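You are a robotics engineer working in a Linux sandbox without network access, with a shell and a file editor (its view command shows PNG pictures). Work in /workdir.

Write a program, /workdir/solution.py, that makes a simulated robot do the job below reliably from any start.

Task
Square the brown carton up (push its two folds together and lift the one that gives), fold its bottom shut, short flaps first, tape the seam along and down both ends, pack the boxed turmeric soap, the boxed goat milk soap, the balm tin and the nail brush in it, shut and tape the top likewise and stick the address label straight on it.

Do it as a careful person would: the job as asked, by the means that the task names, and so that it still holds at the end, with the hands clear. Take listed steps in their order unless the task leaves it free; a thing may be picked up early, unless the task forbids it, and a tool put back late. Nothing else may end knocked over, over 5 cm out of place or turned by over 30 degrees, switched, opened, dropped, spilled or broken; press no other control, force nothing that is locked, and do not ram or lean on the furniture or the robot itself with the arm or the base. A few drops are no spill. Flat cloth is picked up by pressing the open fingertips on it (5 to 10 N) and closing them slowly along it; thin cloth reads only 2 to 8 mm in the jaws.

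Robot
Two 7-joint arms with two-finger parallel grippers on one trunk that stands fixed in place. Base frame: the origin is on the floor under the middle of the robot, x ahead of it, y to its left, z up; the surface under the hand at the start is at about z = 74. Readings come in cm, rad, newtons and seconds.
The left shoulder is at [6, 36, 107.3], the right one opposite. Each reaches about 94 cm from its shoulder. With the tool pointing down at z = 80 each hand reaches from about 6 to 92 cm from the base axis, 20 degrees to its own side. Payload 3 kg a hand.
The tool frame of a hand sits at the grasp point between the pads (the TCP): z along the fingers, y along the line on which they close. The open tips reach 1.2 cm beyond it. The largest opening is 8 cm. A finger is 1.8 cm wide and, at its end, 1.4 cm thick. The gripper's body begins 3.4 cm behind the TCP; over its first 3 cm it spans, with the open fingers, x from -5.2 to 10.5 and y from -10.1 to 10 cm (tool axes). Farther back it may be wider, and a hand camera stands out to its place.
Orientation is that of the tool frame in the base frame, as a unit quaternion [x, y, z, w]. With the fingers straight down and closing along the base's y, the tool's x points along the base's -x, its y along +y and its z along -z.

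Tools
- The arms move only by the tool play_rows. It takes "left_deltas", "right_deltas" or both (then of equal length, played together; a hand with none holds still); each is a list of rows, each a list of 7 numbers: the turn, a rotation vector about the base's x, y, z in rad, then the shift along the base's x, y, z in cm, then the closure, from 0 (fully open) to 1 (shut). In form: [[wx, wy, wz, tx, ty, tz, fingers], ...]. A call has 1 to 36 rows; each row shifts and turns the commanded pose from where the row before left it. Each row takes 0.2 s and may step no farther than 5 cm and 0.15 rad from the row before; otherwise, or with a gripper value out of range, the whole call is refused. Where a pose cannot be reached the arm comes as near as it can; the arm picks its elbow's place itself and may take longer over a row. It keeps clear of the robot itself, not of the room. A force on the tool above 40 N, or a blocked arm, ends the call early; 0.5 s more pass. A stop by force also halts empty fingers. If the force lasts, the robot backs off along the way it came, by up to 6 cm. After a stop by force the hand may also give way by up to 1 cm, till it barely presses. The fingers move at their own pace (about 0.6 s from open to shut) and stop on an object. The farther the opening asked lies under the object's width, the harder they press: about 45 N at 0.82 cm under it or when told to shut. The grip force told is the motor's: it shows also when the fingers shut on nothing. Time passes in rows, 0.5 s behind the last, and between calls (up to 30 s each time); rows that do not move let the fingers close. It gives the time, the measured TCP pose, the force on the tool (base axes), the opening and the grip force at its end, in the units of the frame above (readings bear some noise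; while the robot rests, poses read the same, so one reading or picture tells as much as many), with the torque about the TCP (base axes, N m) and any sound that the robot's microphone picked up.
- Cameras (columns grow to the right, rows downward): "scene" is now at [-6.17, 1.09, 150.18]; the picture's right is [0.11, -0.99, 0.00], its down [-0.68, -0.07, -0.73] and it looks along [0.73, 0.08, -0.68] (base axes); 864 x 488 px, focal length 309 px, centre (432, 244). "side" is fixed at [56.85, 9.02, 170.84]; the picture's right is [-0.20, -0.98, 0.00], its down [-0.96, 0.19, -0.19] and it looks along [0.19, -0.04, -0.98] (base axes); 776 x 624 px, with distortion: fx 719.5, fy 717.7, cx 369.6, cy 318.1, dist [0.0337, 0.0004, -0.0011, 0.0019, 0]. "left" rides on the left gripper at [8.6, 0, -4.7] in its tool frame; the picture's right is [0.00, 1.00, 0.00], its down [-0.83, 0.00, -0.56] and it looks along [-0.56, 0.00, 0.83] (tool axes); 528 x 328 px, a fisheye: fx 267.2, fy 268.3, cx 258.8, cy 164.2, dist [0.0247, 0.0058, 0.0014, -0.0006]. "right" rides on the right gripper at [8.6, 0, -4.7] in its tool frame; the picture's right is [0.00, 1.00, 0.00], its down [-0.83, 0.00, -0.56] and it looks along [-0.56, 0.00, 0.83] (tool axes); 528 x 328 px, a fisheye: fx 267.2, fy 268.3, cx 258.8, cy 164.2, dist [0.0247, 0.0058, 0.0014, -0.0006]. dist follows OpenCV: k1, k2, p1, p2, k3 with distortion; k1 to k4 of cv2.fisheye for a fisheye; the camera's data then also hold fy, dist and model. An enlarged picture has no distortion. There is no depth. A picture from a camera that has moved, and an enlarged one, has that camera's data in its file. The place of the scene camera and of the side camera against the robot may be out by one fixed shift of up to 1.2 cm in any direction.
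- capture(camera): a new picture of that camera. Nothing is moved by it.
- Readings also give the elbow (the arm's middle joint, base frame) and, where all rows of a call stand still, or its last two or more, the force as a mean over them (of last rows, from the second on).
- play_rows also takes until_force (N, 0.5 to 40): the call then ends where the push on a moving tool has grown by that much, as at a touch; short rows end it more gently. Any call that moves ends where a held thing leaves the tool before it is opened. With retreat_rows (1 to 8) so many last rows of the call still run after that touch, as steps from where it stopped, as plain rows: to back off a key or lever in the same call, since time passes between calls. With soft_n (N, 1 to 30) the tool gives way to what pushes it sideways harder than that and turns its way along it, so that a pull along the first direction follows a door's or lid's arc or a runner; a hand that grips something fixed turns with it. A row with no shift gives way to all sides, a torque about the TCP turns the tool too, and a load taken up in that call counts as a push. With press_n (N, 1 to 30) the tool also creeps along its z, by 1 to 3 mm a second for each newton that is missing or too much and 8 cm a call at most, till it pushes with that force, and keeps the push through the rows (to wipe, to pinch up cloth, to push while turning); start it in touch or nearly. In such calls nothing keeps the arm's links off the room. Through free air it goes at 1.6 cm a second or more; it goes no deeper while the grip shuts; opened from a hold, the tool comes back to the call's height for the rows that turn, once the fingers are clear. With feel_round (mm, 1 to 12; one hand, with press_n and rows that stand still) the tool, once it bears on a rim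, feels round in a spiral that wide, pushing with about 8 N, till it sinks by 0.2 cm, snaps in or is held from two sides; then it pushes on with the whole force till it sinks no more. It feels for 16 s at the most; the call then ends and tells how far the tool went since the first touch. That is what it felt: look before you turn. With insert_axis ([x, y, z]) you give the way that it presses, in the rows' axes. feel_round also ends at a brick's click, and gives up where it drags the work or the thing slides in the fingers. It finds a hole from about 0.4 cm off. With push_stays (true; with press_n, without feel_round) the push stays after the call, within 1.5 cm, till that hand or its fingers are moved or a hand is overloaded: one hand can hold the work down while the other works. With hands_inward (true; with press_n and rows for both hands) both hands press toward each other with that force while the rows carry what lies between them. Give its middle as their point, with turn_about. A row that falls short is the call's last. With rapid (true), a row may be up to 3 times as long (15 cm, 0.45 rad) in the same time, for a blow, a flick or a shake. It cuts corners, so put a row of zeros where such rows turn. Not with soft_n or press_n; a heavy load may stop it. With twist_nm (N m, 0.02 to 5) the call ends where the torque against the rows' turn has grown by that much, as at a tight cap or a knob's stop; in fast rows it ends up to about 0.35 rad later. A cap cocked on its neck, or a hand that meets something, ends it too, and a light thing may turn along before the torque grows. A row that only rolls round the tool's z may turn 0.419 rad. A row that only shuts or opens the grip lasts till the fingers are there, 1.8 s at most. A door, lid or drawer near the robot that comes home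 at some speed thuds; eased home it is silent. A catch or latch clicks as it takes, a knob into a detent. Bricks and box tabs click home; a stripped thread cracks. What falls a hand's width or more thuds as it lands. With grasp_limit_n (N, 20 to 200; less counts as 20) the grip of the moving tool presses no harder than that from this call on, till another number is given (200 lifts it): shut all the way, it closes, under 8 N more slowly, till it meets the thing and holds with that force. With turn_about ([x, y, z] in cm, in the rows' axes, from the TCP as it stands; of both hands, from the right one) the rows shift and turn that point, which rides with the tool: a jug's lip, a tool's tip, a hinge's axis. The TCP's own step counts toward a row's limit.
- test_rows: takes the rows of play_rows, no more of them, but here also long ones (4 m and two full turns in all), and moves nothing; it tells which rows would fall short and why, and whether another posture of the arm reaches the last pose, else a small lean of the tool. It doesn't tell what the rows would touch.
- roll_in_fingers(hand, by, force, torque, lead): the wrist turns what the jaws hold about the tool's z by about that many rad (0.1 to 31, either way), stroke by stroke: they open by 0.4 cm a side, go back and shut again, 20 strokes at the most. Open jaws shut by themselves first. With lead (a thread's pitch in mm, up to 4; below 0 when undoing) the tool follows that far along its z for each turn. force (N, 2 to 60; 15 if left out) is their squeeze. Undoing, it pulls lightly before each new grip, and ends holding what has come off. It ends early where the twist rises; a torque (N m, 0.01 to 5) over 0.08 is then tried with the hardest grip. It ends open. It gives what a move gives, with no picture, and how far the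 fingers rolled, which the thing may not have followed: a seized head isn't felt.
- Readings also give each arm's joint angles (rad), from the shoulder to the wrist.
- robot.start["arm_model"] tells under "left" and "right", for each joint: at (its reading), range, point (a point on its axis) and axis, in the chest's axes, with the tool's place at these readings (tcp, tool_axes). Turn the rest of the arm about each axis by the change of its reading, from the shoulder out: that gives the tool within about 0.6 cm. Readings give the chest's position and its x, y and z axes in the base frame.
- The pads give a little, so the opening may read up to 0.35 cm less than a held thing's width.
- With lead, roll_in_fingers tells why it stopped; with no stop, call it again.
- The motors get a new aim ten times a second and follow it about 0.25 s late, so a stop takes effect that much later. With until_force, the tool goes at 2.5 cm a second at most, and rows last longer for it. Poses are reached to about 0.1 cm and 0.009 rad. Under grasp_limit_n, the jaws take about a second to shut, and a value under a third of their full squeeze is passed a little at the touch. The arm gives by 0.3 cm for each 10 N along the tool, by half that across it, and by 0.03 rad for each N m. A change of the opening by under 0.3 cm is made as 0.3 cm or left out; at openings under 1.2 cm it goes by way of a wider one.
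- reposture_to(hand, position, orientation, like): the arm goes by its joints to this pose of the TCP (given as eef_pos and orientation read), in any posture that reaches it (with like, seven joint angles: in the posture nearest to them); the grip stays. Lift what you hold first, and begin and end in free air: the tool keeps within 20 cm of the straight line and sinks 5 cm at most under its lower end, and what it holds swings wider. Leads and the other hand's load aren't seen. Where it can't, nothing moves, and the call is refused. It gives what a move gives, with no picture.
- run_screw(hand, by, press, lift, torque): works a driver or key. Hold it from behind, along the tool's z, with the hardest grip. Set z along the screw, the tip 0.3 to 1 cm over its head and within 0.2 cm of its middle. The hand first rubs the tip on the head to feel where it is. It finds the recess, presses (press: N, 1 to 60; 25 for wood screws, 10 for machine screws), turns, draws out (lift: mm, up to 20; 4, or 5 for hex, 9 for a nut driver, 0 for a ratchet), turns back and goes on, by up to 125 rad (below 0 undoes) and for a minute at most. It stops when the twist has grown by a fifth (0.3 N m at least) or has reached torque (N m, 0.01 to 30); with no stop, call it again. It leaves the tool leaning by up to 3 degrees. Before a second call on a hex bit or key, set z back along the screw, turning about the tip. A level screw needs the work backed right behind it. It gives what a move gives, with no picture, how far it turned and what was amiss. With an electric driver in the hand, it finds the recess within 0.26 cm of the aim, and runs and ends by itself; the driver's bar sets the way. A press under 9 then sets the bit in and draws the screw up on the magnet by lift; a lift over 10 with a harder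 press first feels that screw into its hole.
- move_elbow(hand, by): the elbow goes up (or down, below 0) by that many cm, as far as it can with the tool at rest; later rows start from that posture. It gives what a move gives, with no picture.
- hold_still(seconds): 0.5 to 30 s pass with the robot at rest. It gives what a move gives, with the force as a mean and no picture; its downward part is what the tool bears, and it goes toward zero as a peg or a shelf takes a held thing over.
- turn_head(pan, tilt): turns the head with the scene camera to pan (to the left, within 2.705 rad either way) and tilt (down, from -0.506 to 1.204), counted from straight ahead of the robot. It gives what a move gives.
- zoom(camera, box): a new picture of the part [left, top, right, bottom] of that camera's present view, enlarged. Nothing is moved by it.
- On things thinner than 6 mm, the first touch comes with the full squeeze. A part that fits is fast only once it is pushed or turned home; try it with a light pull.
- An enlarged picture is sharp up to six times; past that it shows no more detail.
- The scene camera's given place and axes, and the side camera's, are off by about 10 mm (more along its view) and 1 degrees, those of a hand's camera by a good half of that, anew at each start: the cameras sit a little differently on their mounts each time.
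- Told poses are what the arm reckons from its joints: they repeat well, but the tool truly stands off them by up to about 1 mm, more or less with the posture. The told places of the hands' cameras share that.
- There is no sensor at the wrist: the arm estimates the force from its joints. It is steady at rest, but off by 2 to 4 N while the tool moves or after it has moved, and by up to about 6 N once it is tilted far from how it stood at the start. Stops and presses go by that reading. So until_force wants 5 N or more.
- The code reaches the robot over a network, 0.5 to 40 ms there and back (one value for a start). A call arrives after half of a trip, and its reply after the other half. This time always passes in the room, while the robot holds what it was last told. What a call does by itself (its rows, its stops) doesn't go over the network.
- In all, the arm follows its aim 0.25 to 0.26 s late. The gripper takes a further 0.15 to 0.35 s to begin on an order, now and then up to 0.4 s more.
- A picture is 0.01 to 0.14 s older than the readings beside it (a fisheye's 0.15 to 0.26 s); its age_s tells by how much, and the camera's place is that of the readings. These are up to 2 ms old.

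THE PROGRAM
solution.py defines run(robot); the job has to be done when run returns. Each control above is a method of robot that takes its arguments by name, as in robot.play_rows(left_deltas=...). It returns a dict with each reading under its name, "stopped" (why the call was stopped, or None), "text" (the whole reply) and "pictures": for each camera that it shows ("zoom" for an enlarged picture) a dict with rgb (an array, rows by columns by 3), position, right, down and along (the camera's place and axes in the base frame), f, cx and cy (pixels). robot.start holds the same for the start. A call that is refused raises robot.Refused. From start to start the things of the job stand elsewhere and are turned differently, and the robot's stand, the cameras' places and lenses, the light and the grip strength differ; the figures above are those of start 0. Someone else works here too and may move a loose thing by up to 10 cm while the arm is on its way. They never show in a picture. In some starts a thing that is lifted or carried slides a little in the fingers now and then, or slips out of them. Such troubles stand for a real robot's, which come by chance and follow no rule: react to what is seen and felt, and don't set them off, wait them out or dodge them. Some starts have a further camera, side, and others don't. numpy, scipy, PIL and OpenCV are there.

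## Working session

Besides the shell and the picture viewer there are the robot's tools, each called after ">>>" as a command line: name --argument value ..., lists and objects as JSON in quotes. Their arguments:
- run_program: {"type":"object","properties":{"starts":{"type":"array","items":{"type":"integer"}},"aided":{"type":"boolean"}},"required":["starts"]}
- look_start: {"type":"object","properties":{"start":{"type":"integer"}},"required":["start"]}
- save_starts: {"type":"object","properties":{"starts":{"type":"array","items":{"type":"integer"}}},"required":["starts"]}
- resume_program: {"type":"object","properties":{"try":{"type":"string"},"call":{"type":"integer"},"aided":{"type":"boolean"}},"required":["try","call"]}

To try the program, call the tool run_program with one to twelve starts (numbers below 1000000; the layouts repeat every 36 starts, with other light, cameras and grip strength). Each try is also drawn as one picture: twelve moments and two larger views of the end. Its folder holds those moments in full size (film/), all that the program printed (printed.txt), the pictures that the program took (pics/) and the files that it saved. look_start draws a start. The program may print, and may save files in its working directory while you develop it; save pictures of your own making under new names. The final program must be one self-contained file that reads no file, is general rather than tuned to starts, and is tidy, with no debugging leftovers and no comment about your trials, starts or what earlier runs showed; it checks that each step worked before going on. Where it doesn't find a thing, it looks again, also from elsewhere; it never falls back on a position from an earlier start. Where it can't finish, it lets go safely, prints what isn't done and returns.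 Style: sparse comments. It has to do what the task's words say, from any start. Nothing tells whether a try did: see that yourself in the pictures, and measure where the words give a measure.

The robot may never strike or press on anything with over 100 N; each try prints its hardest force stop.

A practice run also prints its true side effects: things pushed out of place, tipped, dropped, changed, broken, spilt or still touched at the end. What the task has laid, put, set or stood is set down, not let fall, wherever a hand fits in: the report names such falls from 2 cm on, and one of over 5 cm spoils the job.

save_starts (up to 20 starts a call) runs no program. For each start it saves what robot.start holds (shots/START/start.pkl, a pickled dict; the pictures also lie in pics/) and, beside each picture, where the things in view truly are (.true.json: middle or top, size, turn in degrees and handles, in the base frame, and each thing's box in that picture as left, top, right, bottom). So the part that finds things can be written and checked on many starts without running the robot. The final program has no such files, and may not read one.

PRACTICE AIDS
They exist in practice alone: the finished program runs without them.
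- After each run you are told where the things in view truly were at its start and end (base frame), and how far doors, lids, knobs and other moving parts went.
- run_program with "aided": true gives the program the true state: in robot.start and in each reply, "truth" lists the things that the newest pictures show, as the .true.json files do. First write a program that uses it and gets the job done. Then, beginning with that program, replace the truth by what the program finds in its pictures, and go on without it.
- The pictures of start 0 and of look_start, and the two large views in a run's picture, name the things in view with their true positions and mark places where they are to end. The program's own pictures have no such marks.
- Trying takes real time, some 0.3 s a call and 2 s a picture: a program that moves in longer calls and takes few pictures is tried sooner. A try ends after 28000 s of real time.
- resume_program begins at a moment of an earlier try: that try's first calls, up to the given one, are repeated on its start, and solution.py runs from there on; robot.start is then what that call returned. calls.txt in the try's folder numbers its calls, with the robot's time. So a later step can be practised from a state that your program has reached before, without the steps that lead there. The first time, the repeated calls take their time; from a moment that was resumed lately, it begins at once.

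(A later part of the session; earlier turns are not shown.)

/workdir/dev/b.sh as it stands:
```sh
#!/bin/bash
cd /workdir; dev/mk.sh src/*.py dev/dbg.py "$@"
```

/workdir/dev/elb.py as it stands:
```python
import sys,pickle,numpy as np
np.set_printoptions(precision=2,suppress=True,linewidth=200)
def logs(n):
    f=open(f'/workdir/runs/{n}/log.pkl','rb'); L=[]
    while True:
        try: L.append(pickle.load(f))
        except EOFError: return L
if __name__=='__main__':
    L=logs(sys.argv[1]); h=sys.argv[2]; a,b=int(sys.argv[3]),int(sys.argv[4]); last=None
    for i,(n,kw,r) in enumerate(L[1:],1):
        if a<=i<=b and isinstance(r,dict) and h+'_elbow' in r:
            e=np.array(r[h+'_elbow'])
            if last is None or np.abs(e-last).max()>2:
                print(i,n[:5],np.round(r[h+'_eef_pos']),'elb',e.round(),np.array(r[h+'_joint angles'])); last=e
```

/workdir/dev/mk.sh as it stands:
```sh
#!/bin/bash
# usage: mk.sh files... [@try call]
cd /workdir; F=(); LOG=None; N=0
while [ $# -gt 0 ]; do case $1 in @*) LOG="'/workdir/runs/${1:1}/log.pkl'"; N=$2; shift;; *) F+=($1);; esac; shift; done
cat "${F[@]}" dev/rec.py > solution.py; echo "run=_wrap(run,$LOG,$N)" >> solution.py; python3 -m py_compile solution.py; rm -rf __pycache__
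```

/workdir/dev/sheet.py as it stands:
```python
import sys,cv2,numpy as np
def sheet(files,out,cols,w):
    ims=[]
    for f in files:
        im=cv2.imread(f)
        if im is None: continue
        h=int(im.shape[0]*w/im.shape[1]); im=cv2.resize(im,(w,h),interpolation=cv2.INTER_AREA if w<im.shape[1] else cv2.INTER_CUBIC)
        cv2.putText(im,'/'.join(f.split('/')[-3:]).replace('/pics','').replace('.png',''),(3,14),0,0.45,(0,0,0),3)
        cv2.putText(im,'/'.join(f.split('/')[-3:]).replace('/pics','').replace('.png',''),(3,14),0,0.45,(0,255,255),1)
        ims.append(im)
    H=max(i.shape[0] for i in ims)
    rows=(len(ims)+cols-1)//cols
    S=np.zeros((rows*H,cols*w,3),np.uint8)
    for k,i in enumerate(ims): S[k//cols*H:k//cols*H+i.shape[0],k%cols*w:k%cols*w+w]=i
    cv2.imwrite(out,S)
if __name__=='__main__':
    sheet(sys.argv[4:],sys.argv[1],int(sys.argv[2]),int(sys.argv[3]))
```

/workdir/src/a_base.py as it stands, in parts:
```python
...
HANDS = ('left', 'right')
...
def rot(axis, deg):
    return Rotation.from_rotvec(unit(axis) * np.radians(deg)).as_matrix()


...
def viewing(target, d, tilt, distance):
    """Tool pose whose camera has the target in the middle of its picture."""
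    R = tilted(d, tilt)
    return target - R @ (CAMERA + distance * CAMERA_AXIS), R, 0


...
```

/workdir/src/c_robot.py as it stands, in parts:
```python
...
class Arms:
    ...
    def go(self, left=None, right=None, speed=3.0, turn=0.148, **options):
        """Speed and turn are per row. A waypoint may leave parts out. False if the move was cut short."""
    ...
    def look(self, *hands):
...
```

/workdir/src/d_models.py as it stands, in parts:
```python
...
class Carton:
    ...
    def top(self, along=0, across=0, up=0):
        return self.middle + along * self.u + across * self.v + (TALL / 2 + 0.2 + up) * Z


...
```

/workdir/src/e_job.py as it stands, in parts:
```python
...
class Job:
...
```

```bash
cd /workdir && python3 dev/elb.py 066_start8 left 415 436; awk -F'[][]' '($2>135 && $2<146) || ($2>157 && $2<172) || ($2>359 && $2<369) || ($2>381 && $2<391)' runs/066_start8/dbg.txt | cut -c1-140 | sed 's/ go //'
cat > dev/i.py <<'E'
def inspect(job):
    a,b=job.arms,job.box
    a.go(left=viewing(b.top(-11,0,-3),-b.u,-25,24),right=viewing(b.top(11.3,0,-3),rot(Z,-50)@b.u,-12,19))
    a.look(*HANDS)
E
cat > dev/e_i.py <<'E'
def run(robot):
    job=Job(robot)
    for step in (job.survey,job.open_folds,job.square,job.stand_up,job.fold_short_flaps,job.fold_long_flaps,job.tape,job.turn_over,job.spread_flaps,job.pack,job.fold_short_flaps,job.fold_long_flaps,job.tape):
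        step()
    inspect(job)
E
dev/b.sh dev/i.py dev/e_i.py @066_start8 399
```

```text
415 play_ [65. -0. 99.] elb [ 19.  19. 132.] [ 1.15  0.49 -0.54  2.13  0.39 -0.24  1.6 ]
419 play_ [63.  0. 87.] elb [ 23.  17. 128.] [ 0.95  0.64 -0.31  2.14  0.37 -0.33  1.63]
423 play_ [59.  2. 88.] elb [ 20.  18. 130.] [ 1.02  0.54 -0.33  2.29  0.41 -0.37  1.6 ]
424 play_ [58. 11. 95.] elb [ 17.  26. 136.] [ 0.94  0.24 -0.41  2.52  0.25 -0.34  1.56]
425 play_ [ 54.  32. 102.] elb [ 10.  47. 138.] [ 1.23 -0.41 -1.13  2.42 -0.47  0.85  0.61]
431 play_ [ 69.   4. 103.] elb [ 34.  36. 125.] [ 2.85 -0.88 -1.98  1.38 -0.8   1.39 -1.02]
435 play_ [ 54.  36. 104.] elb [ 10.  48. 138.] [ 1.2  -0.41 -1.14  2.33 -0.43  1.04  0.32]
[136]  meet_wall:951 t236.0 r [ 83.61 -10.24 104.71] F[ 0 -2 -6] w2.21 M[ 0.7  0.4 -0.1]
[137]  meet_wall:951 t236.7 r [ 83.37 -10.16 104.76] F[-1 -2 -7] w2.21 M[ 0.8  0.4 -0.1]
[138]  meet_wall:951 t237.4 r [ 83.12 -10.06 104.75] F[-1 -3 -6] w2.21 M[ 0.7  0.4 -0.1]
[139]  meet_wall:951 t238.1 r [ 82.93  -9.96 104.77] F[-1 -4 -6] w2.21 M[ 0.8  0.4 -0.1]
[140]  meet_wall:951 t238.8 r [ 82.67  -9.88 104.67] F[-2 -2 -6] w2.21 M[ 0.7  0.4 -0.2]
[141]  meet_wall:951 t239.5 r [ 82.44  -9.81 104.74] F[-1 -1 -7] w2.21 M[ 0.8  0.3 -0.2]
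[142]  meet_wall:951 t240.2 r [ 82.26  -9.78 104.76] F[ 1 -3 -5] w2.21 M[ 0.5  0.  -0.2]
[143]  tape:984 t242.7 r [ 82.21  -9.82 108.73] F[ 2 -4 -6] w2.21 M[ 0.5 -0.1 -0.3]
[144]  tape:985 t245.4 r [ 80.87  -9.3  110.82] F[-1 -4 -6] w2.21 M[ 0.6  0.3 -0.2]
[145]  roll:960 t246.3 r [ 80.29  -9.12 111.11] F[ 0 -5 -5] w2.21 M[ 0.5  0.5 -0. ]
[158]  tape:992 t275.0 r [ 39.59   3.77 101.71] F[ 0 -5 -8] w2.21 M[ 1.   0.5 -0.1] >> heard: rip
[159]  meet_wall:951 t275.9 r [ 39.87   3.66 102.22] F[-2 -4 -7] w2.21 M[ 0.9  0.6 -0.4]
[160]  meet_wall:951 t276.6 r [ 40.05   3.58 102.29] F[-2 -5 -6] w2.21 M[ 0.8  0.6 -0.2]
[161]  meet_wall:951 t277.3 r [ 40.28   3.49 102.25] F[-3 -4 -6] w2.21 M[ 0.8  0.8 -0.3]
[162]  meet_wall:951 t278.0 r [ 40.41   3.5  102.17] F[-4 -1 -5] w2.21 M[ 0.8  1.1 -0.3] >> heard: rip
[163]  tape:995 t279.8 r [40.4   3.53 99.18] F[-6 -1 -4] w2.21 M[ 0.6  1.1 -0.4] >> heard: rip
[164]  tape:995 t281.5 r [40.39  3.5  96.13] F[-5 -2 -7] w2.21 M[ 0.9  1.  -0. ] >> heard: rip
[165]  tape:995 t283.6 r [42.83  2.65 98.99] F[-4 -2 -6] w2.21 M[ 0.7  0.7 -0.4]
[166]  tape:995 t284.8 r [43.83  2.37 99.87] F[-2 -3 -4] w2.21 M[ 0.6  0.7 -0.3]
[167]  tape:995 t285.7 r [ 44.64   2.16 100.42] F[-3 -3 -6] w2.21 M[ 0.7  0.7 -0.4]
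[168]  tape:995 t286.7 r [ 45.33   2.   100.91] F[-7 -2 -4] w2.21 M[ 0.7  0.7 -0.6]
[169]  tape:995 t287.6 r [ 45.97   1.83 101.44] F[-10  -1  -2] w2.21 M[ 0.8  1.  -0.4]
[170]  tape:998 t289.3 r [ 42.94   2.67 102.36] F[ 0 -3 -5] w2.21 M[ 0.6  0.6 -0.1]
[171]  tape:1000 t292.6 l [ 68.39  11.67 102.96] F[0 0 1] w4.0 e43 r [ 43.55 -12.25 106.36] F[-1 -3 -6] w2.21 M[ 0.7  0.6 -0.1] >> heard
[360]  meet_wall:951 t637.1 r [ 83.12 -10.52  97.36] F[ 1 -4 -6] w2.21 M[ 0.8  0.5 -0.1]
[361]  meet_wall:951 t637.9 r [ 82.86 -10.41  97.33] F[ 0 -2 -5] w2.21 M[ 0.8  0.4 -0.2]
[362]  meet_wall:951 t638.6 r [ 82.62 -10.31  97.41] F[ 0 -3 -7] w2.21 M[ 1.   0.4 -0. ]
[363]  meet_wall:951 t639.3 r [ 82.36 -10.26  97.33] F[-1 -3 -7] w2.21 M[ 0.9  0.3 -0.2]
[364]  meet_wall:951 t640.0 r [ 82.1  -10.16  97.39] F[-1 -3 -7] w2.21 M[ 0.8  0.4 -0.1]
[365]  meet_wall:951 t640.8 r [ 81.96 -10.09  97.35] F[ 0 -4 -5] w2.21 M[ 0.7  0.4 -0.1]
[366]  meet_wall:951 t641.5 r [ 81.72 -10.07  97.41] F[ 4 -3 -4] w2.21 M[ 0.4 -0.2 -0. ] >> heard: rip
[367]  tape:984 t644.0 r [ 81.77 -10.14 101.39] F[ 0 -6 -8] w2.21 M[ 0.6 -0.1 -0.3]
[368]  tape:985 t646.7 r [ 80.39  -9.63 103.46] F[-2 -2 -6] w2.21 M[ 0.7  0.4 -0.5]
[382]  tape:992 t676.0 r [38.93  3.81 94.64] F[-1 -3 -7] w2.21 M[ 0.8  0.6 -0.2]
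[383]  meet_wall:951 t677.0 r [39.25  3.69 94.92] F[ 0 -2 -6] w2.21 M[ 0.7  0.7 -0.1]
[384]  meet_wall:951 t677.7 r [39.41  3.62 94.95] F[ 0 -2 -5] w2.21 M[ 0.6  0.7 -0.1]
[385]  meet_wall:951 t678.4 r [39.73  3.57 94.9 ] F[-1 -2 -5] w2.21 M[ 0.6  0.6 -0.2]
[386]  meet_wall:951 t679.1 r [39.89  3.51 94.9 ] F[-3 -1 -6] w2.21 M[ 0.8  1.  -0.1]
[387]  meet_wall:951 t679.8 r [40.05  3.45 94.97] F[-6 -1 -6] w2.21 M[ 0.8  1.2 -0.2] >> heard: rip
[388]  tape:995 t681.5 r [40.1   3.47 91.94] F[-4 -1 -7] w2.21 M[ 1.1  1.2 -0.1] >> heard: rip
[389]  tape:998 t683.4 r [36.4   4.65 92.9 ] F[ 0 -3 -5] w2.21 M[ 0.7  0.7 -0.2]
[390]  tape:1000 t686.7 l [68.24 11.6  95.54] F[-1  1  0] w4.0 e47 r [ 36.9  -10.22  93.85] F[ 0 -4 -5] w2.21 M[ 0.8  0.6 -0.1] >> heard
```

>>> resume_program --try "066_start8" --call 399 --aided true

```text
start 8: the program ran to its end; ended at 711 s after 4 calls; force stops 0; side effects: none; picture: runs/067_start8/film.png
truly, at the start (base frame, cm): brown carton middle [71.9, 2.9, 74.2], turned -82.0 degrees; boxed turmeric soap middle [62.2, 24.1, 75.8], turned -96.0 degrees; brown carton inside top [67.7, 2.3, 81.9], turned -82.0 degrees; boxed goat milk soap middle [63.9, 35.9, 75.8], turned -91.0 degrees; balm tin middle [72.0, 22.1, 75.8], turned -98.0 degrees; nail brush middle [74.2, 33.9, 75.9], turned -104.0 degrees; address label middle [86.3, 23.6, 81.5], turned -95.0 degrees; brown carton back bottom flap middle [65.6, -13.2, 75.1], turned to 0.0 degrees (shut 90.0, open 0.0); brown carton back wall middle [74.1, -11.9, 75.1], turned to 178.0 degrees (shut 90.0, open 0.0); brown carton front bottom flap middle [63.4, 1.6, 74.2], turned to 0.0 degrees (shut 90.0, open 0.0); red tape gun middle [74.0, -33.4, 77.4], turned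 5.0 degrees; brown carton left bottom flap middle [63.2, 5.2, 74.8], turned to 0.0 degrees (shut 90.0, open 0.0); tape mat middle [74.7, -32.8, 74.2], turned -95.0 degrees; brown carton back top flap middle [82.6, -10.7, 75.1], turned to 0.0 degrees (shut 90.0, open 0.0); brown carton left wall middle [71.4, 6.4, 74.8], turned to 2.0 degrees (shut 90.0, open 0.0); brown carton front top flap middle [80.4, 4.2, 74.2], turned to 0.0 degrees (shut 90.0, open 0.0)
truly, at the end (base frame, cm): brown carton middle [68.2, 2.8, 79.0], turned -18.0 degrees; boxed turmeric soap middle [65.2, -7.3, 75.7], turned -108.0 degrees; brown carton inside top [65.9, -4.5, 74.8], turned -18.0 degrees; boxed goat milk soap middle [65.1, -7.2, 78.3], turned -107.0 degrees; balm tin middle [67.4, 0.0, 75.7], turned -71.0 degrees; nail brush middle [65.4, -5.9, 81.0], turned -109.0 degrees; address label middle [86.3, 23.6, 81.5], turned -95.0 degrees; brown carton right top flap middle [72.9, -6.9, 83.3], turned to 91.2 degrees (shut 90.0, open 0.0); brown carton right wall middle [76.5, -8.0, 79.0], turned to 89.5 degrees (shut 90.0, open 0.0); brown carton back top flap middle [64.8, -8.3, 83.8], turned to 90.4 degrees (shut 90.0, open 0.0); brown carton left top flap middle [58.9, -2.3, 83.3], turned to 91.3 degrees (shut 90.0, open 0.0); brown carton left wall middle [55.3, -1.1, 79.0], turned to 89.5 degrees (shut 90.0, open 0.0); brown carton front top flap middle [67.1, -0.9, 83.8], turned to 90.4 degrees (shut 90.0, open 0.0); brown carton back wall middle [63.6, -11.9, 79.0], turned to 90.5 degrees (shut 90.0, open 0.0); brown carton back bottom flap middle [64.8, -8.3, 74.2], turned to 90.1 degrees (shut 90.0, open 0.0); brown carton left bottom flap middle [58.9, -2.3, 74.6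], turned to 89.9 degrees (shut 90.0, open 0.0)
truly, parts that move: brown carton back bottom flap turns from 90 (shut) to 0 (open) degrees: 0 at the start, -1.9 to 90.5 on the way, 90.1 at the end; brown carton back wall turns from 90 (shut) to 0 (open) degrees: 178 at the start, 45 to 178 on the way, 90.5 at the end; brown carton front bottom flap turns from 90 (shut) to 0 (open) degrees: 0 at the start, 0 to 90.5 on the way, 90.1 at the end; brown carton left bottom flap turns from 90 (shut) to 0 (open) degrees: 0 at the start, 0 to 158.1 on the way, 89.9 at the end; brown carton back top flap turns from 90 (shut) to 0 (open) degrees: 0 at the start, -95.3 to 90.4 on the way, 90.4 at the end; brown carton left wall turns from 90 (shut) to 0 (open) degrees: 2 at the start, 2 to 135 on the way, 89.5 at the end; brown carton front top flap turns from 90 (shut) to 0 (open) degrees: 0 at the start, -95.9 to 90.4 on the way, 90.4 at the end; brown carton left top flap turns from 90 (shut) to 0 (open) degrees: 0 at the start, -17.8 to 155.3 on the way, 91.3 at the end
```

```bash
cd /workdir; ls runs/067_start8/pics | grep png; python3 dev/sheet.py dev/s.png 2 700 $(ls runs/067_start8/pics/*left.png | tail -1) $(ls runs/067_start8/pics/*right.png | tail -1) runs/066_start8/pics/458_left.png runs/066_start8/pics/464_left.png runs/066_start8/pics/465_right.png runs/066_start8/pics/481_left.png
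```

```text
446_right.png
450_left.png
451_right.png
```

View /workdir/dev/s.png

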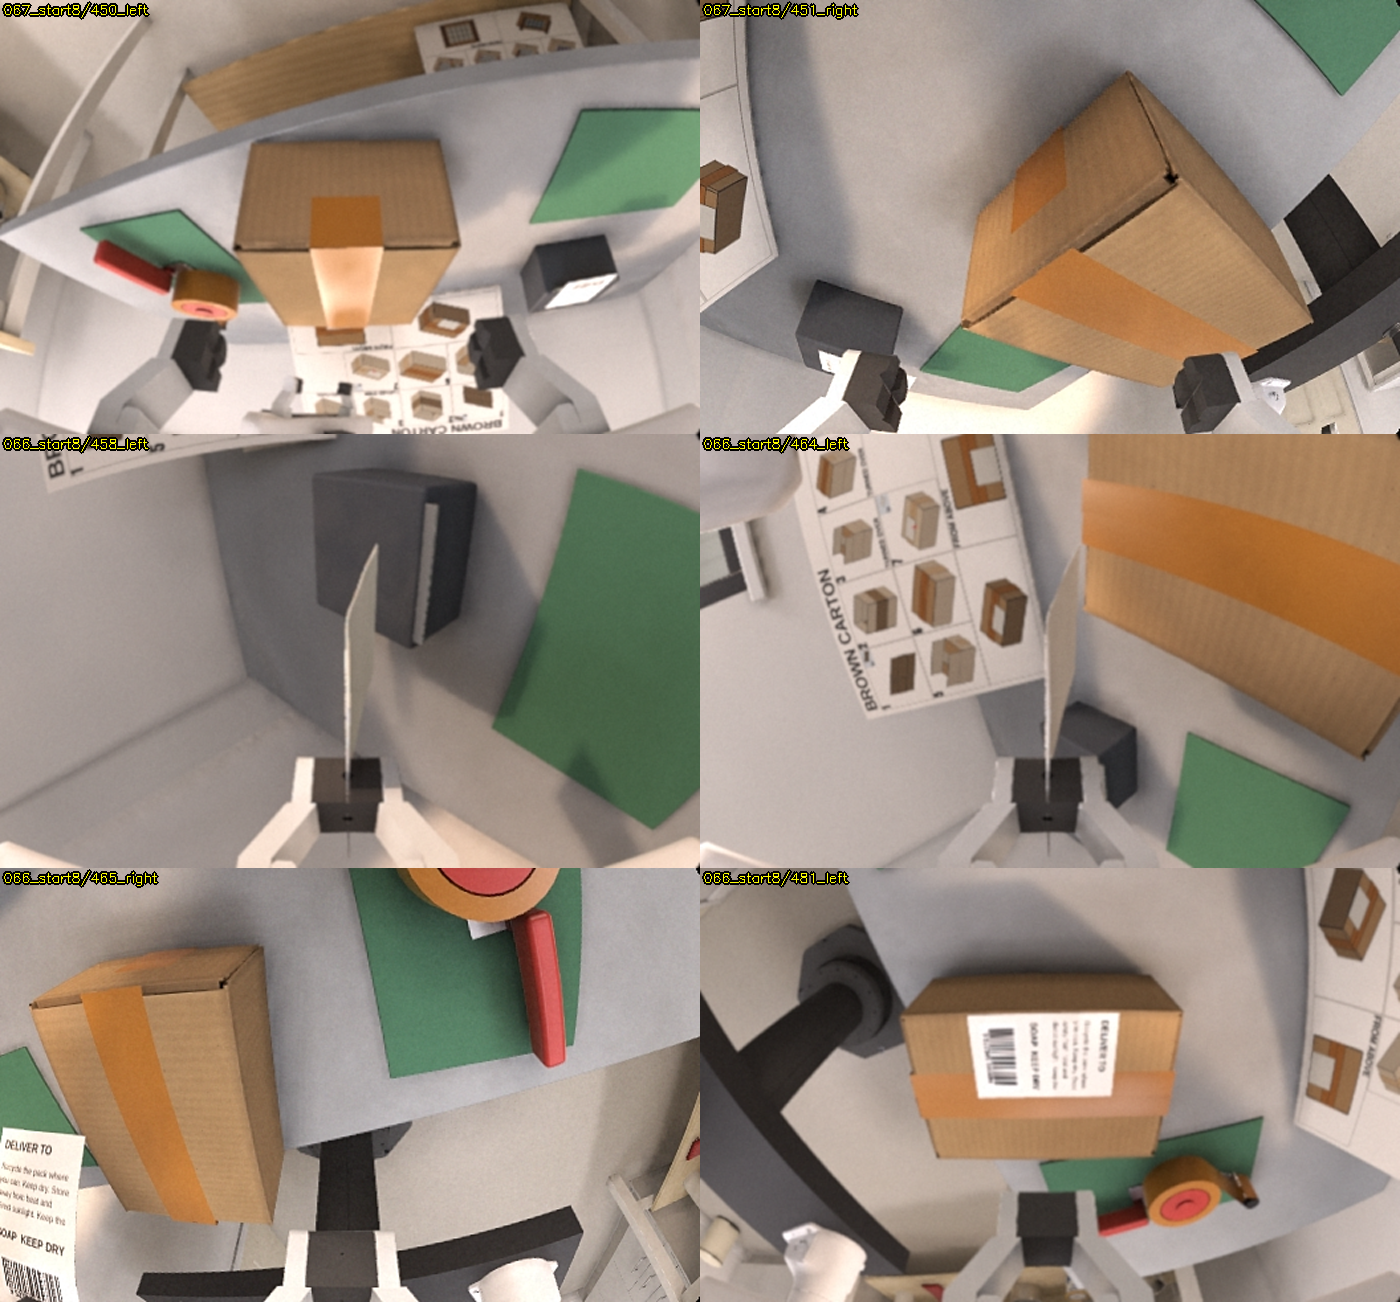

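```bash
cd /workdir; wc -l src/*.py dev/*.py; cat src/a_base.py src/b_vision.py src/c_robot.py
```

```text
    75 src/a_base.py
   216 src/b_vision.py
   108 src/c_robot.py
   155 src/d_models.py
   334 src/e_job.py
   235 src/f_job.py
    39 dev/cam.py
    55 dev/dbg.py
     7 dev/e.py
    66 dev/e2.py
    67 dev/e3.py
   102 dev/e4.py
    95 dev/e5.py
     5 dev/e_i.py
    47 dev/e_sq.py
    14 dev/elb.py
     4 dev/i.py
    58 dev/kin.py
   130 dev/lib0.py
    45 dev/off.py
   291 dev/p1.py
    47 dev/rec.py
    17 dev/sheet.py
    11 dev/summ.py
    14 dev/t.py
    19 dev/t2.py
  2256 total
"""Erects a carton, tapes its bottom, packs it, tapes its top and labels it (cm, degrees, newtons)."""
import collections
import itertools

import cv2
import numpy as np
from scipy.spatial.transform import Rotation

X, Y, Z = np.eye(3)
HANDS = ('left', 'right')
SIDE = {'left': 1, 'right': -1}
TABLE, MAT = 74.0, 74.5
TIP = 1.2
CAMERA = np.array([8.6, 0, -4.7])
CAMERA_AXIS = np.array([-0.562, 0, 0.827])


class Failed(Exception):
    pass


def vec(*values):
    return np.array(values, float)


def unit(v):
    return np.asarray(v, float) / np.linalg.norm(v)


def sin(deg):
    return np.sin(np.radians(deg))


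def cos(deg):
    return np.cos(np.radians(deg))


def heading(deg):
    return vec(cos(deg), sin(deg), 0)


def rot(axis, deg):
    return Rotation.from_rotvec(unit(axis) * np.radians(deg)).as_matrix()


def at_height(p, z):
    return vec(p[0], p[1], z)


def wrap(deg, period=360):
    return (deg + period / 2) % period - period / 2


def frame(z, x):
    """Tool axes with the fingers along z and the camera towards x."""
    z = unit(z)
    x = unit(x - z * (z @ x))
    return np.column_stack([x, np.cross(z, x), z])


def tilted(d, tilt=0):
    """Fingers down, camera towards d, the camera's side raised by tilt."""
    return frame(d * sin(tilt) - Z * cos(tilt), d * cos(tilt) + Z * sin(tilt))


def viewing(target, d, tilt, distance):
    """Tool pose whose camera has the target in the middle of its picture."""
    R = tilted(d, tilt)
    return target - R @ (CAMERA + distance * CAMERA_AXIS), R, 0


def both(poses):
    return {h: [pose[h] for pose in poses] for h in HANDS}


# ---------------------------------------------------------------- vision

FOCAL, WIDE, HIGH = 267.0, 720, 400
MIDDLE = np.array([WIDE / 2, HIGH / 2])
CORNERS = np.array(list(itertools.product((0, 1), repeat=3)), float)


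def ramp(x, low, high):
    return np.clip((x - low) / (high - low), 0, 1)


TONES = {
    'brown': lambda r, b, light: ramp(r - b, 0.15, 0.5) * ramp(r, -0.1, 0.1),
    'cream': lambda r, b, light: ramp(r - b, 0.0, 0.35) * ramp(r, -0.15, 0.0) * ramp(b + 2 * r, -0.4, -0.2),
    'green': lambda r, b, light: ramp(-r, 0.1, 0.4),
    'red': lambda r, b, light: ramp(r, 0.3, 0.65),
    'yellow': lambda r, b, light: ramp(-b - r, 0.2, 0.6) * ramp(r, -0.1, 0.0),
    'white': lambda r, b, light: light - 2 * np.maximum(np.abs(r) - 0.12, 0) - 2 * np.maximum(np.abs(b) - 0.15, 0),
}


class Eye:
    """A hand camera: its lens, its colour cast and the error of its mount."""

    def __init__(self, shot):
        x, y = (np.mgrid[:HIGH, :WIDE][::-1] - MIDDLE[:, None, None]) / FOCAL
        r = np.maximum(np.hypot(x, y), 1e-9)
        t = np.arctan(r)
        scale = t * np.polyval([*shot['dist'][::-1], 1], t * t) / r
        self.u = (shot['cx'] + shot['f'] * x * scale).astype(np.float32)
        self.v = (shot['cy'] + shot['fy'] * y * scale).astype(np.float32)
        rows, columns = shot['rgb'].shape[:2]
        self.inside = (self.u > 1) & (self.u < columns - 2) & (self.v > 1) & (self.v < rows - 2)
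        self.mount = np.zeros(6)
        self.cast = None


class View:
    """One picture of a hand camera, freed of distortion and colour cast."""

    def __init__(self, eye, shot, opening):
        self.eye = eye
        self.told = np.array(shot['position']), np.column_stack([shot[k] for k in ('right', 'down', 'along')])
        self.rgb = cv2.remap(shot['rgb'].astype(np.float32), eye.u, eye.v, cv2.INTER_LINEAR)
        logs = np.log(cv2.GaussianBlur(self.rgb, (0, 0), 0.8) + 8)
        chroma = logs[..., ::2] - logs[..., 1:2]
        self.valid = eye.inside & ~self.fingers(opening)
        if eye.cast is None:
            eye.cast = np.median(chroma[self.valid & (np.abs(chroma).max(2) < 0.25)], axis=0)
        self.channels = (*np.moveaxis(chroma - eye.cast, 2, 0), logs[..., 1])
        self.tones = {}

    @staticmethod
    def fingers(opening):
        axes = np.column_stack([Y, np.cross(CAMERA_AXIS, Y), CAMERA_AXIS])
        mask = np.zeros((HIGH, WIDE), np.uint8)
        for s in (1, -1):
            finger = vec(-1.7, s * (opening / 2 - 0.6), -2) + CORNERS * vec(3.4, s * 3.2, 3.9)
            q = (finger - CAMERA) @ axes
            cv2.fillConvexPoly(mask, cv2.convexHull((MIDDLE + FOCAL * q[:, :2] / q[:, 2:]).astype(np.int32)), 1)
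        return mask > 0

    def tone(self, name):
        if name not in self.tones:
            self.tones[name] = TONES[name](*self.channels).astype(np.float32)
        return self.tones[name]

    def project(self, points):
        p, R = self.told
        mount = self.eye.mount
        q = (points - p - R @ mount[:3]) @ R @ Rotation.from_rotvec(np.radians(mount[3:])).as_matrix()
        return MIDDLE + FOCAL * q[..., :2] / np.maximum(q[..., 2:], 1.0)

    def sample(self, image, pixels):
        """Values of an image at these pixels, NaN where nothing can be seen."""
        pixels = pixels.astype(np.float32)
        image = np.where(self.valid, image, np.nan).astype(np.float32)
        return cv2.remap(image, pixels[..., 0], pixels[..., 1], cv2.INTER_LINEAR, borderValue=np.nan)

    def mask(self, solids):
        mask = np.zeros((HIGH, WIDE), np.uint8)
        for solid in solids:
            cv2.fillConvexPoly(mask, cv2.convexHull((16 * self.project(solid)).astype(np.int32)), 1, shift=4)
        return mask

    def outline(self, solids):
        """Points on the silhouette of convex solids: corner numbers, shares between them, pixels, normals."""
        parts, first = [], 0
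        for solid in solids:
            q = self.project(solid)
            hull = cv2.convexHull(q.astype(np.float32), returnPoints=False)[:, 0]
            for i, j in zip(hull, np.roll(hull, -1)):
                step = q[j] - q[i]
                length = np.linalg.norm(step)
                if length < 2:
                    continue
                count = int(min(length, 600) / 5) + 1
                t = (np.arange(count) + 0.5) / count
                normal = vec(step[1], -step[0]) / length
                parts.append(np.column_stack([np.full(count, first + i), np.full(count, first + j), t,
                                              q[i] + t[:, None] * step, np.tile(normal, (count, 1))]))
            first += len(solid)
        rows = np.vstack(parts or [np.zeros((1, 7))])
        beyond = rows[:, 3:5] + np.array([2.0, 4.0])[:, None, None] * rows[:, 5:7]
        rows = rows[(self.sample(self.mask(solids), beyond) < 0.3).all(0)]
        return rows[:, :2].astype(int), rows[:, 2:3], rows[:, 3:5], rows[:, 5:7]

    def edge_offsets(self, tone, pixels, normals, reach):
        """How far along each normal the tone ends, and how clearly."""
        steps = np.arange(-reach - 3, reach + 4)
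        profile = self.sample(self.tone(tone), pixels[:, None] + steps[:, None] * normals[:, None])
        windows = np.lib.stride_tricks.sliding_window_view(profile, 7, axis=1)
        drop = np.nan_to_num(windows @ vec(0.25, 0.35, 0.4, 0, -0.4, -0.35, -0.25))
        best = np.argmax(drop * (1 - 0.4 * np.abs(steps[3:-3]) / reach), axis=1)
        offset = best - reach
        for _ in range(2):
            across = (pixels[:, None] + (offset[:, None] + np.arange(-3, 4))[..., None] * normals[:, None]).astype(np.float32)
            change = np.diff(cv2.remap(self.rgb, across[..., 0], across[..., 1], cv2.INTER_LINEAR), axis=1)
            slope = np.maximum((change * change.sum(1, keepdims=True)).sum(2), 0) ** 2 + 1e-9
            offset = offset + slope @ (np.arange(6) - 2.5) / slope.sum(1)
        return offset, drop[np.arange(len(best)), best]


def block(origin, a, b, c):
    return origin + CORNERS @ np.array([a, b, c])


def slab(pose, length, width, low, high):
    a, b = heading(pose[2]) * length, heading(pose[2] + 90) * width
    return block(at_height(pose, low) - (a + b) / 2, a, b, (high - low) * Z)


def disc(centre, radius, low, high):
    return np.array([at_height(centre + radius * heading(a), z) for a in range(0, 360, 15) for z in (low, high)])


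def fit(model, guess, spread, views, tone, reaches=(20, 12, 7, 4, 3), eye=None):
    """Moves the model's outline onto the edges of a tone. Gives its parameters and the share that matched.

    With an eye, that camera's mount is estimated as well."""
    count = len(guess)
    prior = np.r_[guess, np.zeros(6 if eye else 0)].astype(float)
    spread = np.r_[spread, [0.6] * (6 if eye else 0)]
    x = np.r_[guess, eye.mount if eye else []].astype(float)

    def corners(x):
        if eye:
            eye.mount = x[count:]
        return model(x[:count])

    def misfit(x):
        points = np.vstack(corners(x))
        errors = []
        for view, ends, t, edge, normals in found:
            q = view.project(points)
            errors.append(((q[ends[:, 0]] * (1 - t) + q[ends[:, 1]] * t - edge) * normals).sum(1))
        return np.concatenate(errors)

    for reach in reaches:
        solids, found, clear = corners(x), [], []
        for view in views:
            ends, t, pixels, normals = view.outline(solids)
            if len(pixels):
                offset, drop = view.edge_offsets(tone, pixels, normals, reach)
                found.append((view, ends, t, pixels + offset[:, None] * normals, normals))
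                clear.append(drop > 0.25)
        if not found:
            return x[:count], 0.0
        clear = np.concatenate(clear)
        for scale in (reach / 2, reach / 3, reach / 4):
            error = misfit(x)
            J = np.column_stack([(misfit(x + d) - error) / 0.01 for d in 0.01 * np.eye(len(x))])
            weight = clear / (1 + (error / scale) ** 2) / (4 * scale) ** 2
            x = x - np.linalg.solve(J.T @ (weight[:, None] * J) + np.diag(spread ** -2.0),
                                    J.T @ (weight * error) + (x - prior) / spread ** 2)
    return x[:count], float(np.mean(clear & (np.abs(misfit(x)) < 2)))


def plan_view(views, tone, heights, middle, radius, cell):
    """The least of a tone that any view shows above each place at these heights; also gives the places."""
    steps = np.arange(-radius, radius, cell)
    places = np.stack(np.broadcast_arrays(middle[0] + steps[:, None], middle[1] + steps, 0.0), -1)
    layers = [view.sample(view.tone(tone), view.project(places + z * Z)) for view in views for z in heights]
    return np.fmin.reduce(layers), places


def rectangle(length, width):
    """Points round a rectangle, each with its outward normal."""
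    shares = np.linspace(-0.38, 0.38, 5)
    return np.array([row for s in (1, -1) for t in shares
                     for row in ([s * length / 2, t * width, s, 0], [t * length, s * width / 2, 0, s])])


def circle(radius):
    return np.array([[radius * cos(a), radius * sin(a), cos(a), sin(a)] for a in range(0, 360, 18)])


def spot(views, tone, shape, heights, middle, radius, yaws=range(-90, 90, 4), gap=0.5):
    """Where a tone best fills a shape and ends at its rim: pose, and the share of the rim that agrees."""
    cell = gap / 2
    margin = int((np.linalg.norm(shape[:, :2], axis=1).max() + gap) / cell) + 2
    plan, places = plan_view(views, tone, heights, middle, radius + margin * cell, cell)
    size = len(plan) - 2 * margin
    best = None, -1
    for yaw in yaws:
        turned = shape.reshape(-1, 2, 2) @ rot(Z, -yaw)[:2, :2]
        score = 0
        for point, normal in turned:
            inner, outer = (plan[i:i + size, j:j + size] for i, j in
                            (np.rint((point + s * gap * normal) / cell).astype(int) + margin for s in (-1, 1)))
            contrast = np.nan_to_num(inner - outer, nan=0.1)
            score = score + np.clip(contrast, -0.3, 0.3) / 0.3 + 0.02 * contrast
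        i, j = np.unravel_index(np.argmax(score), score.shape)
        if score[i, j] / len(shape) > best[1]:
            best = vec(*places[i + margin, j + margin, :2], yaw), score[i, j] / len(shape)
    return best
# ---------------------------------------------------------------- motion

def attitude(h, R):
    """A hand's lean from the vertical and the heading of its camera, unwrapped to the wrist's range (rad)."""
    axis = np.cross(-Z, R[:, 2])
    lean = axis / np.sinc(np.arccos(np.clip(-R[2, 2], -1, 1)) / np.pi)
    x = Rotation.from_rotvec(-lean).apply(R[:, 0])
    middle = 130 - 60 * SIDE[h] * R[1, 2]
    return np.r_[lean, np.radians(wrap(SIDE[h] * np.degrees(np.arctan2(x[1], x[0])) - middle) + middle)]


def axes(h, attitude):
    return Rotation.from_rotvec(attitude[:3]).as_matrix() @ tilted(heading(SIDE[h] * np.degrees(attitude[3])))


class Arms:
    """Drives both hands through waypoints (position, axes, closure) and keeps the commanded poses."""

    def __init__(self, robot):
        self.robot, self.reply = robot, robot.start
        self.pose, self.eyes, self.heard = {}, {}, set()
        for h in HANDS:
            self.pose[h] = (*self.measured(h), 1 - min(self.opening(h), 8) / 8)

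    def measured(self, h):
        return np.array(self.reply[h + '_eef_pos']), Rotation.from_quat(self.reply[h + '_orientation']).as_matrix()

    def opening(self, h):
        return self.reply[h + '_width']

    def force(self, h):
        return np.array(self.reply[h + '_force'])

    def torque(self, h):
        return np.array(self.reply[h + '_ft_torque'])

    def resync(self):
        self.pose = {h: (*self.measured(h), self.pose[h][2]) for h in HANDS}

    def go(self, left=None, right=None, speed=3.0, turn=0.148, **options):
        """Speed and turn are per row. A waypoint may leave parts out. False if the move was cut short."""
        paths = {h: [path] if isinstance(path, tuple) else path
                 for h, path in zip(HANDS, (left, right)) if path is not None}
        now = {h: self.pose[h] for h in paths}
        steps = []
        for i in range(max(map(len, paths.values()))):
            goal, begin, change = {}, {}, {}
            for h, path in paths.items():
                given = path[min(i, len(path) - 1)] + (None, None)
                goal[h] = tuple(old if new is None else new for old, new in zip(now[h], given))
                begin[h] = attitude(h, now[h][1])
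                change[h] = attitude(h, goal[h][1]) - begin[h]
            need = max(max(np.linalg.norm(goal[h][0] - now[h][0]) / speed,
                           (np.linalg.norm(change[h][:3]) + abs(change[h][3])) / turn) for h in paths)
            count = max(1, int(np.ceil(need - 1e-6)))
            for share in np.arange(1, count + 1) / count:
                steps.append({h: (now[h][0] + share * (goal[h][0] - now[h][0]),
                                  axes(h, begin[h] + share * change[h]), goal[h][2]) for h in paths})
            now = goal
        return all(self.play(steps[i:i + 36], options) for i in range(0, len(steps), 36))

    def play(self, steps, options):
        rows = {h + '_deltas': [] for h in steps[0]}
        for step in steps:
            for h, (p, R, closure) in step.items():
                spin = Rotation.from_matrix(R @ self.pose[h][1].T).as_rotvec()
                rows[h + '_deltas'].append([float(x) for x in (*spin, *(p - self.pose[h][0]), closure)])
                self.pose[h] = p, R, closure
        self.reply = self.robot.play_rows(**rows, **options)
        for line in self.reply['text'].splitlines():
            if line.startswith('heard:'):
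                self.heard.update(sound.strip() for sound in line[6:].split(','))
        if self.reply['stopped'] or 'out of reach' in self.reply['text']:
            self.resync()
            return False
        return True

    def rise(self, z, *hands):
        low = {h: (at_height(self.pose[h][0], z),) for h in hands or HANDS if self.pose[h][0][2] < z - 0.5}
        if low:
            self.go(**low)

    def reposture(self, h, p, R, like):
        self.reply = self.robot.reposture_to(hand=h, position=p.tolist(), like=like,
                                             orientation=Rotation.from_matrix(R).as_quat().tolist())
        self.resync()

    def raise_elbow(self):
        """Keeps the left elbow off the wall beside the table."""
        self.reply = self.robot.move_elbow(hand='left', by=15)

    def grip(self, h, closure, **options):
        return self.go(**{h: (None, None, closure)}, **options)

    def wait(self, seconds):
        self.reply = self.robot.hold_still(seconds=seconds)

    def look(self, *hands):
        self.wait(0.5)
        views = []
        for h in hands:
            shot = self.robot.capture(camera=h)['pictures'][h]
            if h not in self.eyes:
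                self.eyes[h] = Eye(shot)
            views.append(View(self.eyes[h], shot, self.opening(h)))
        return views
```

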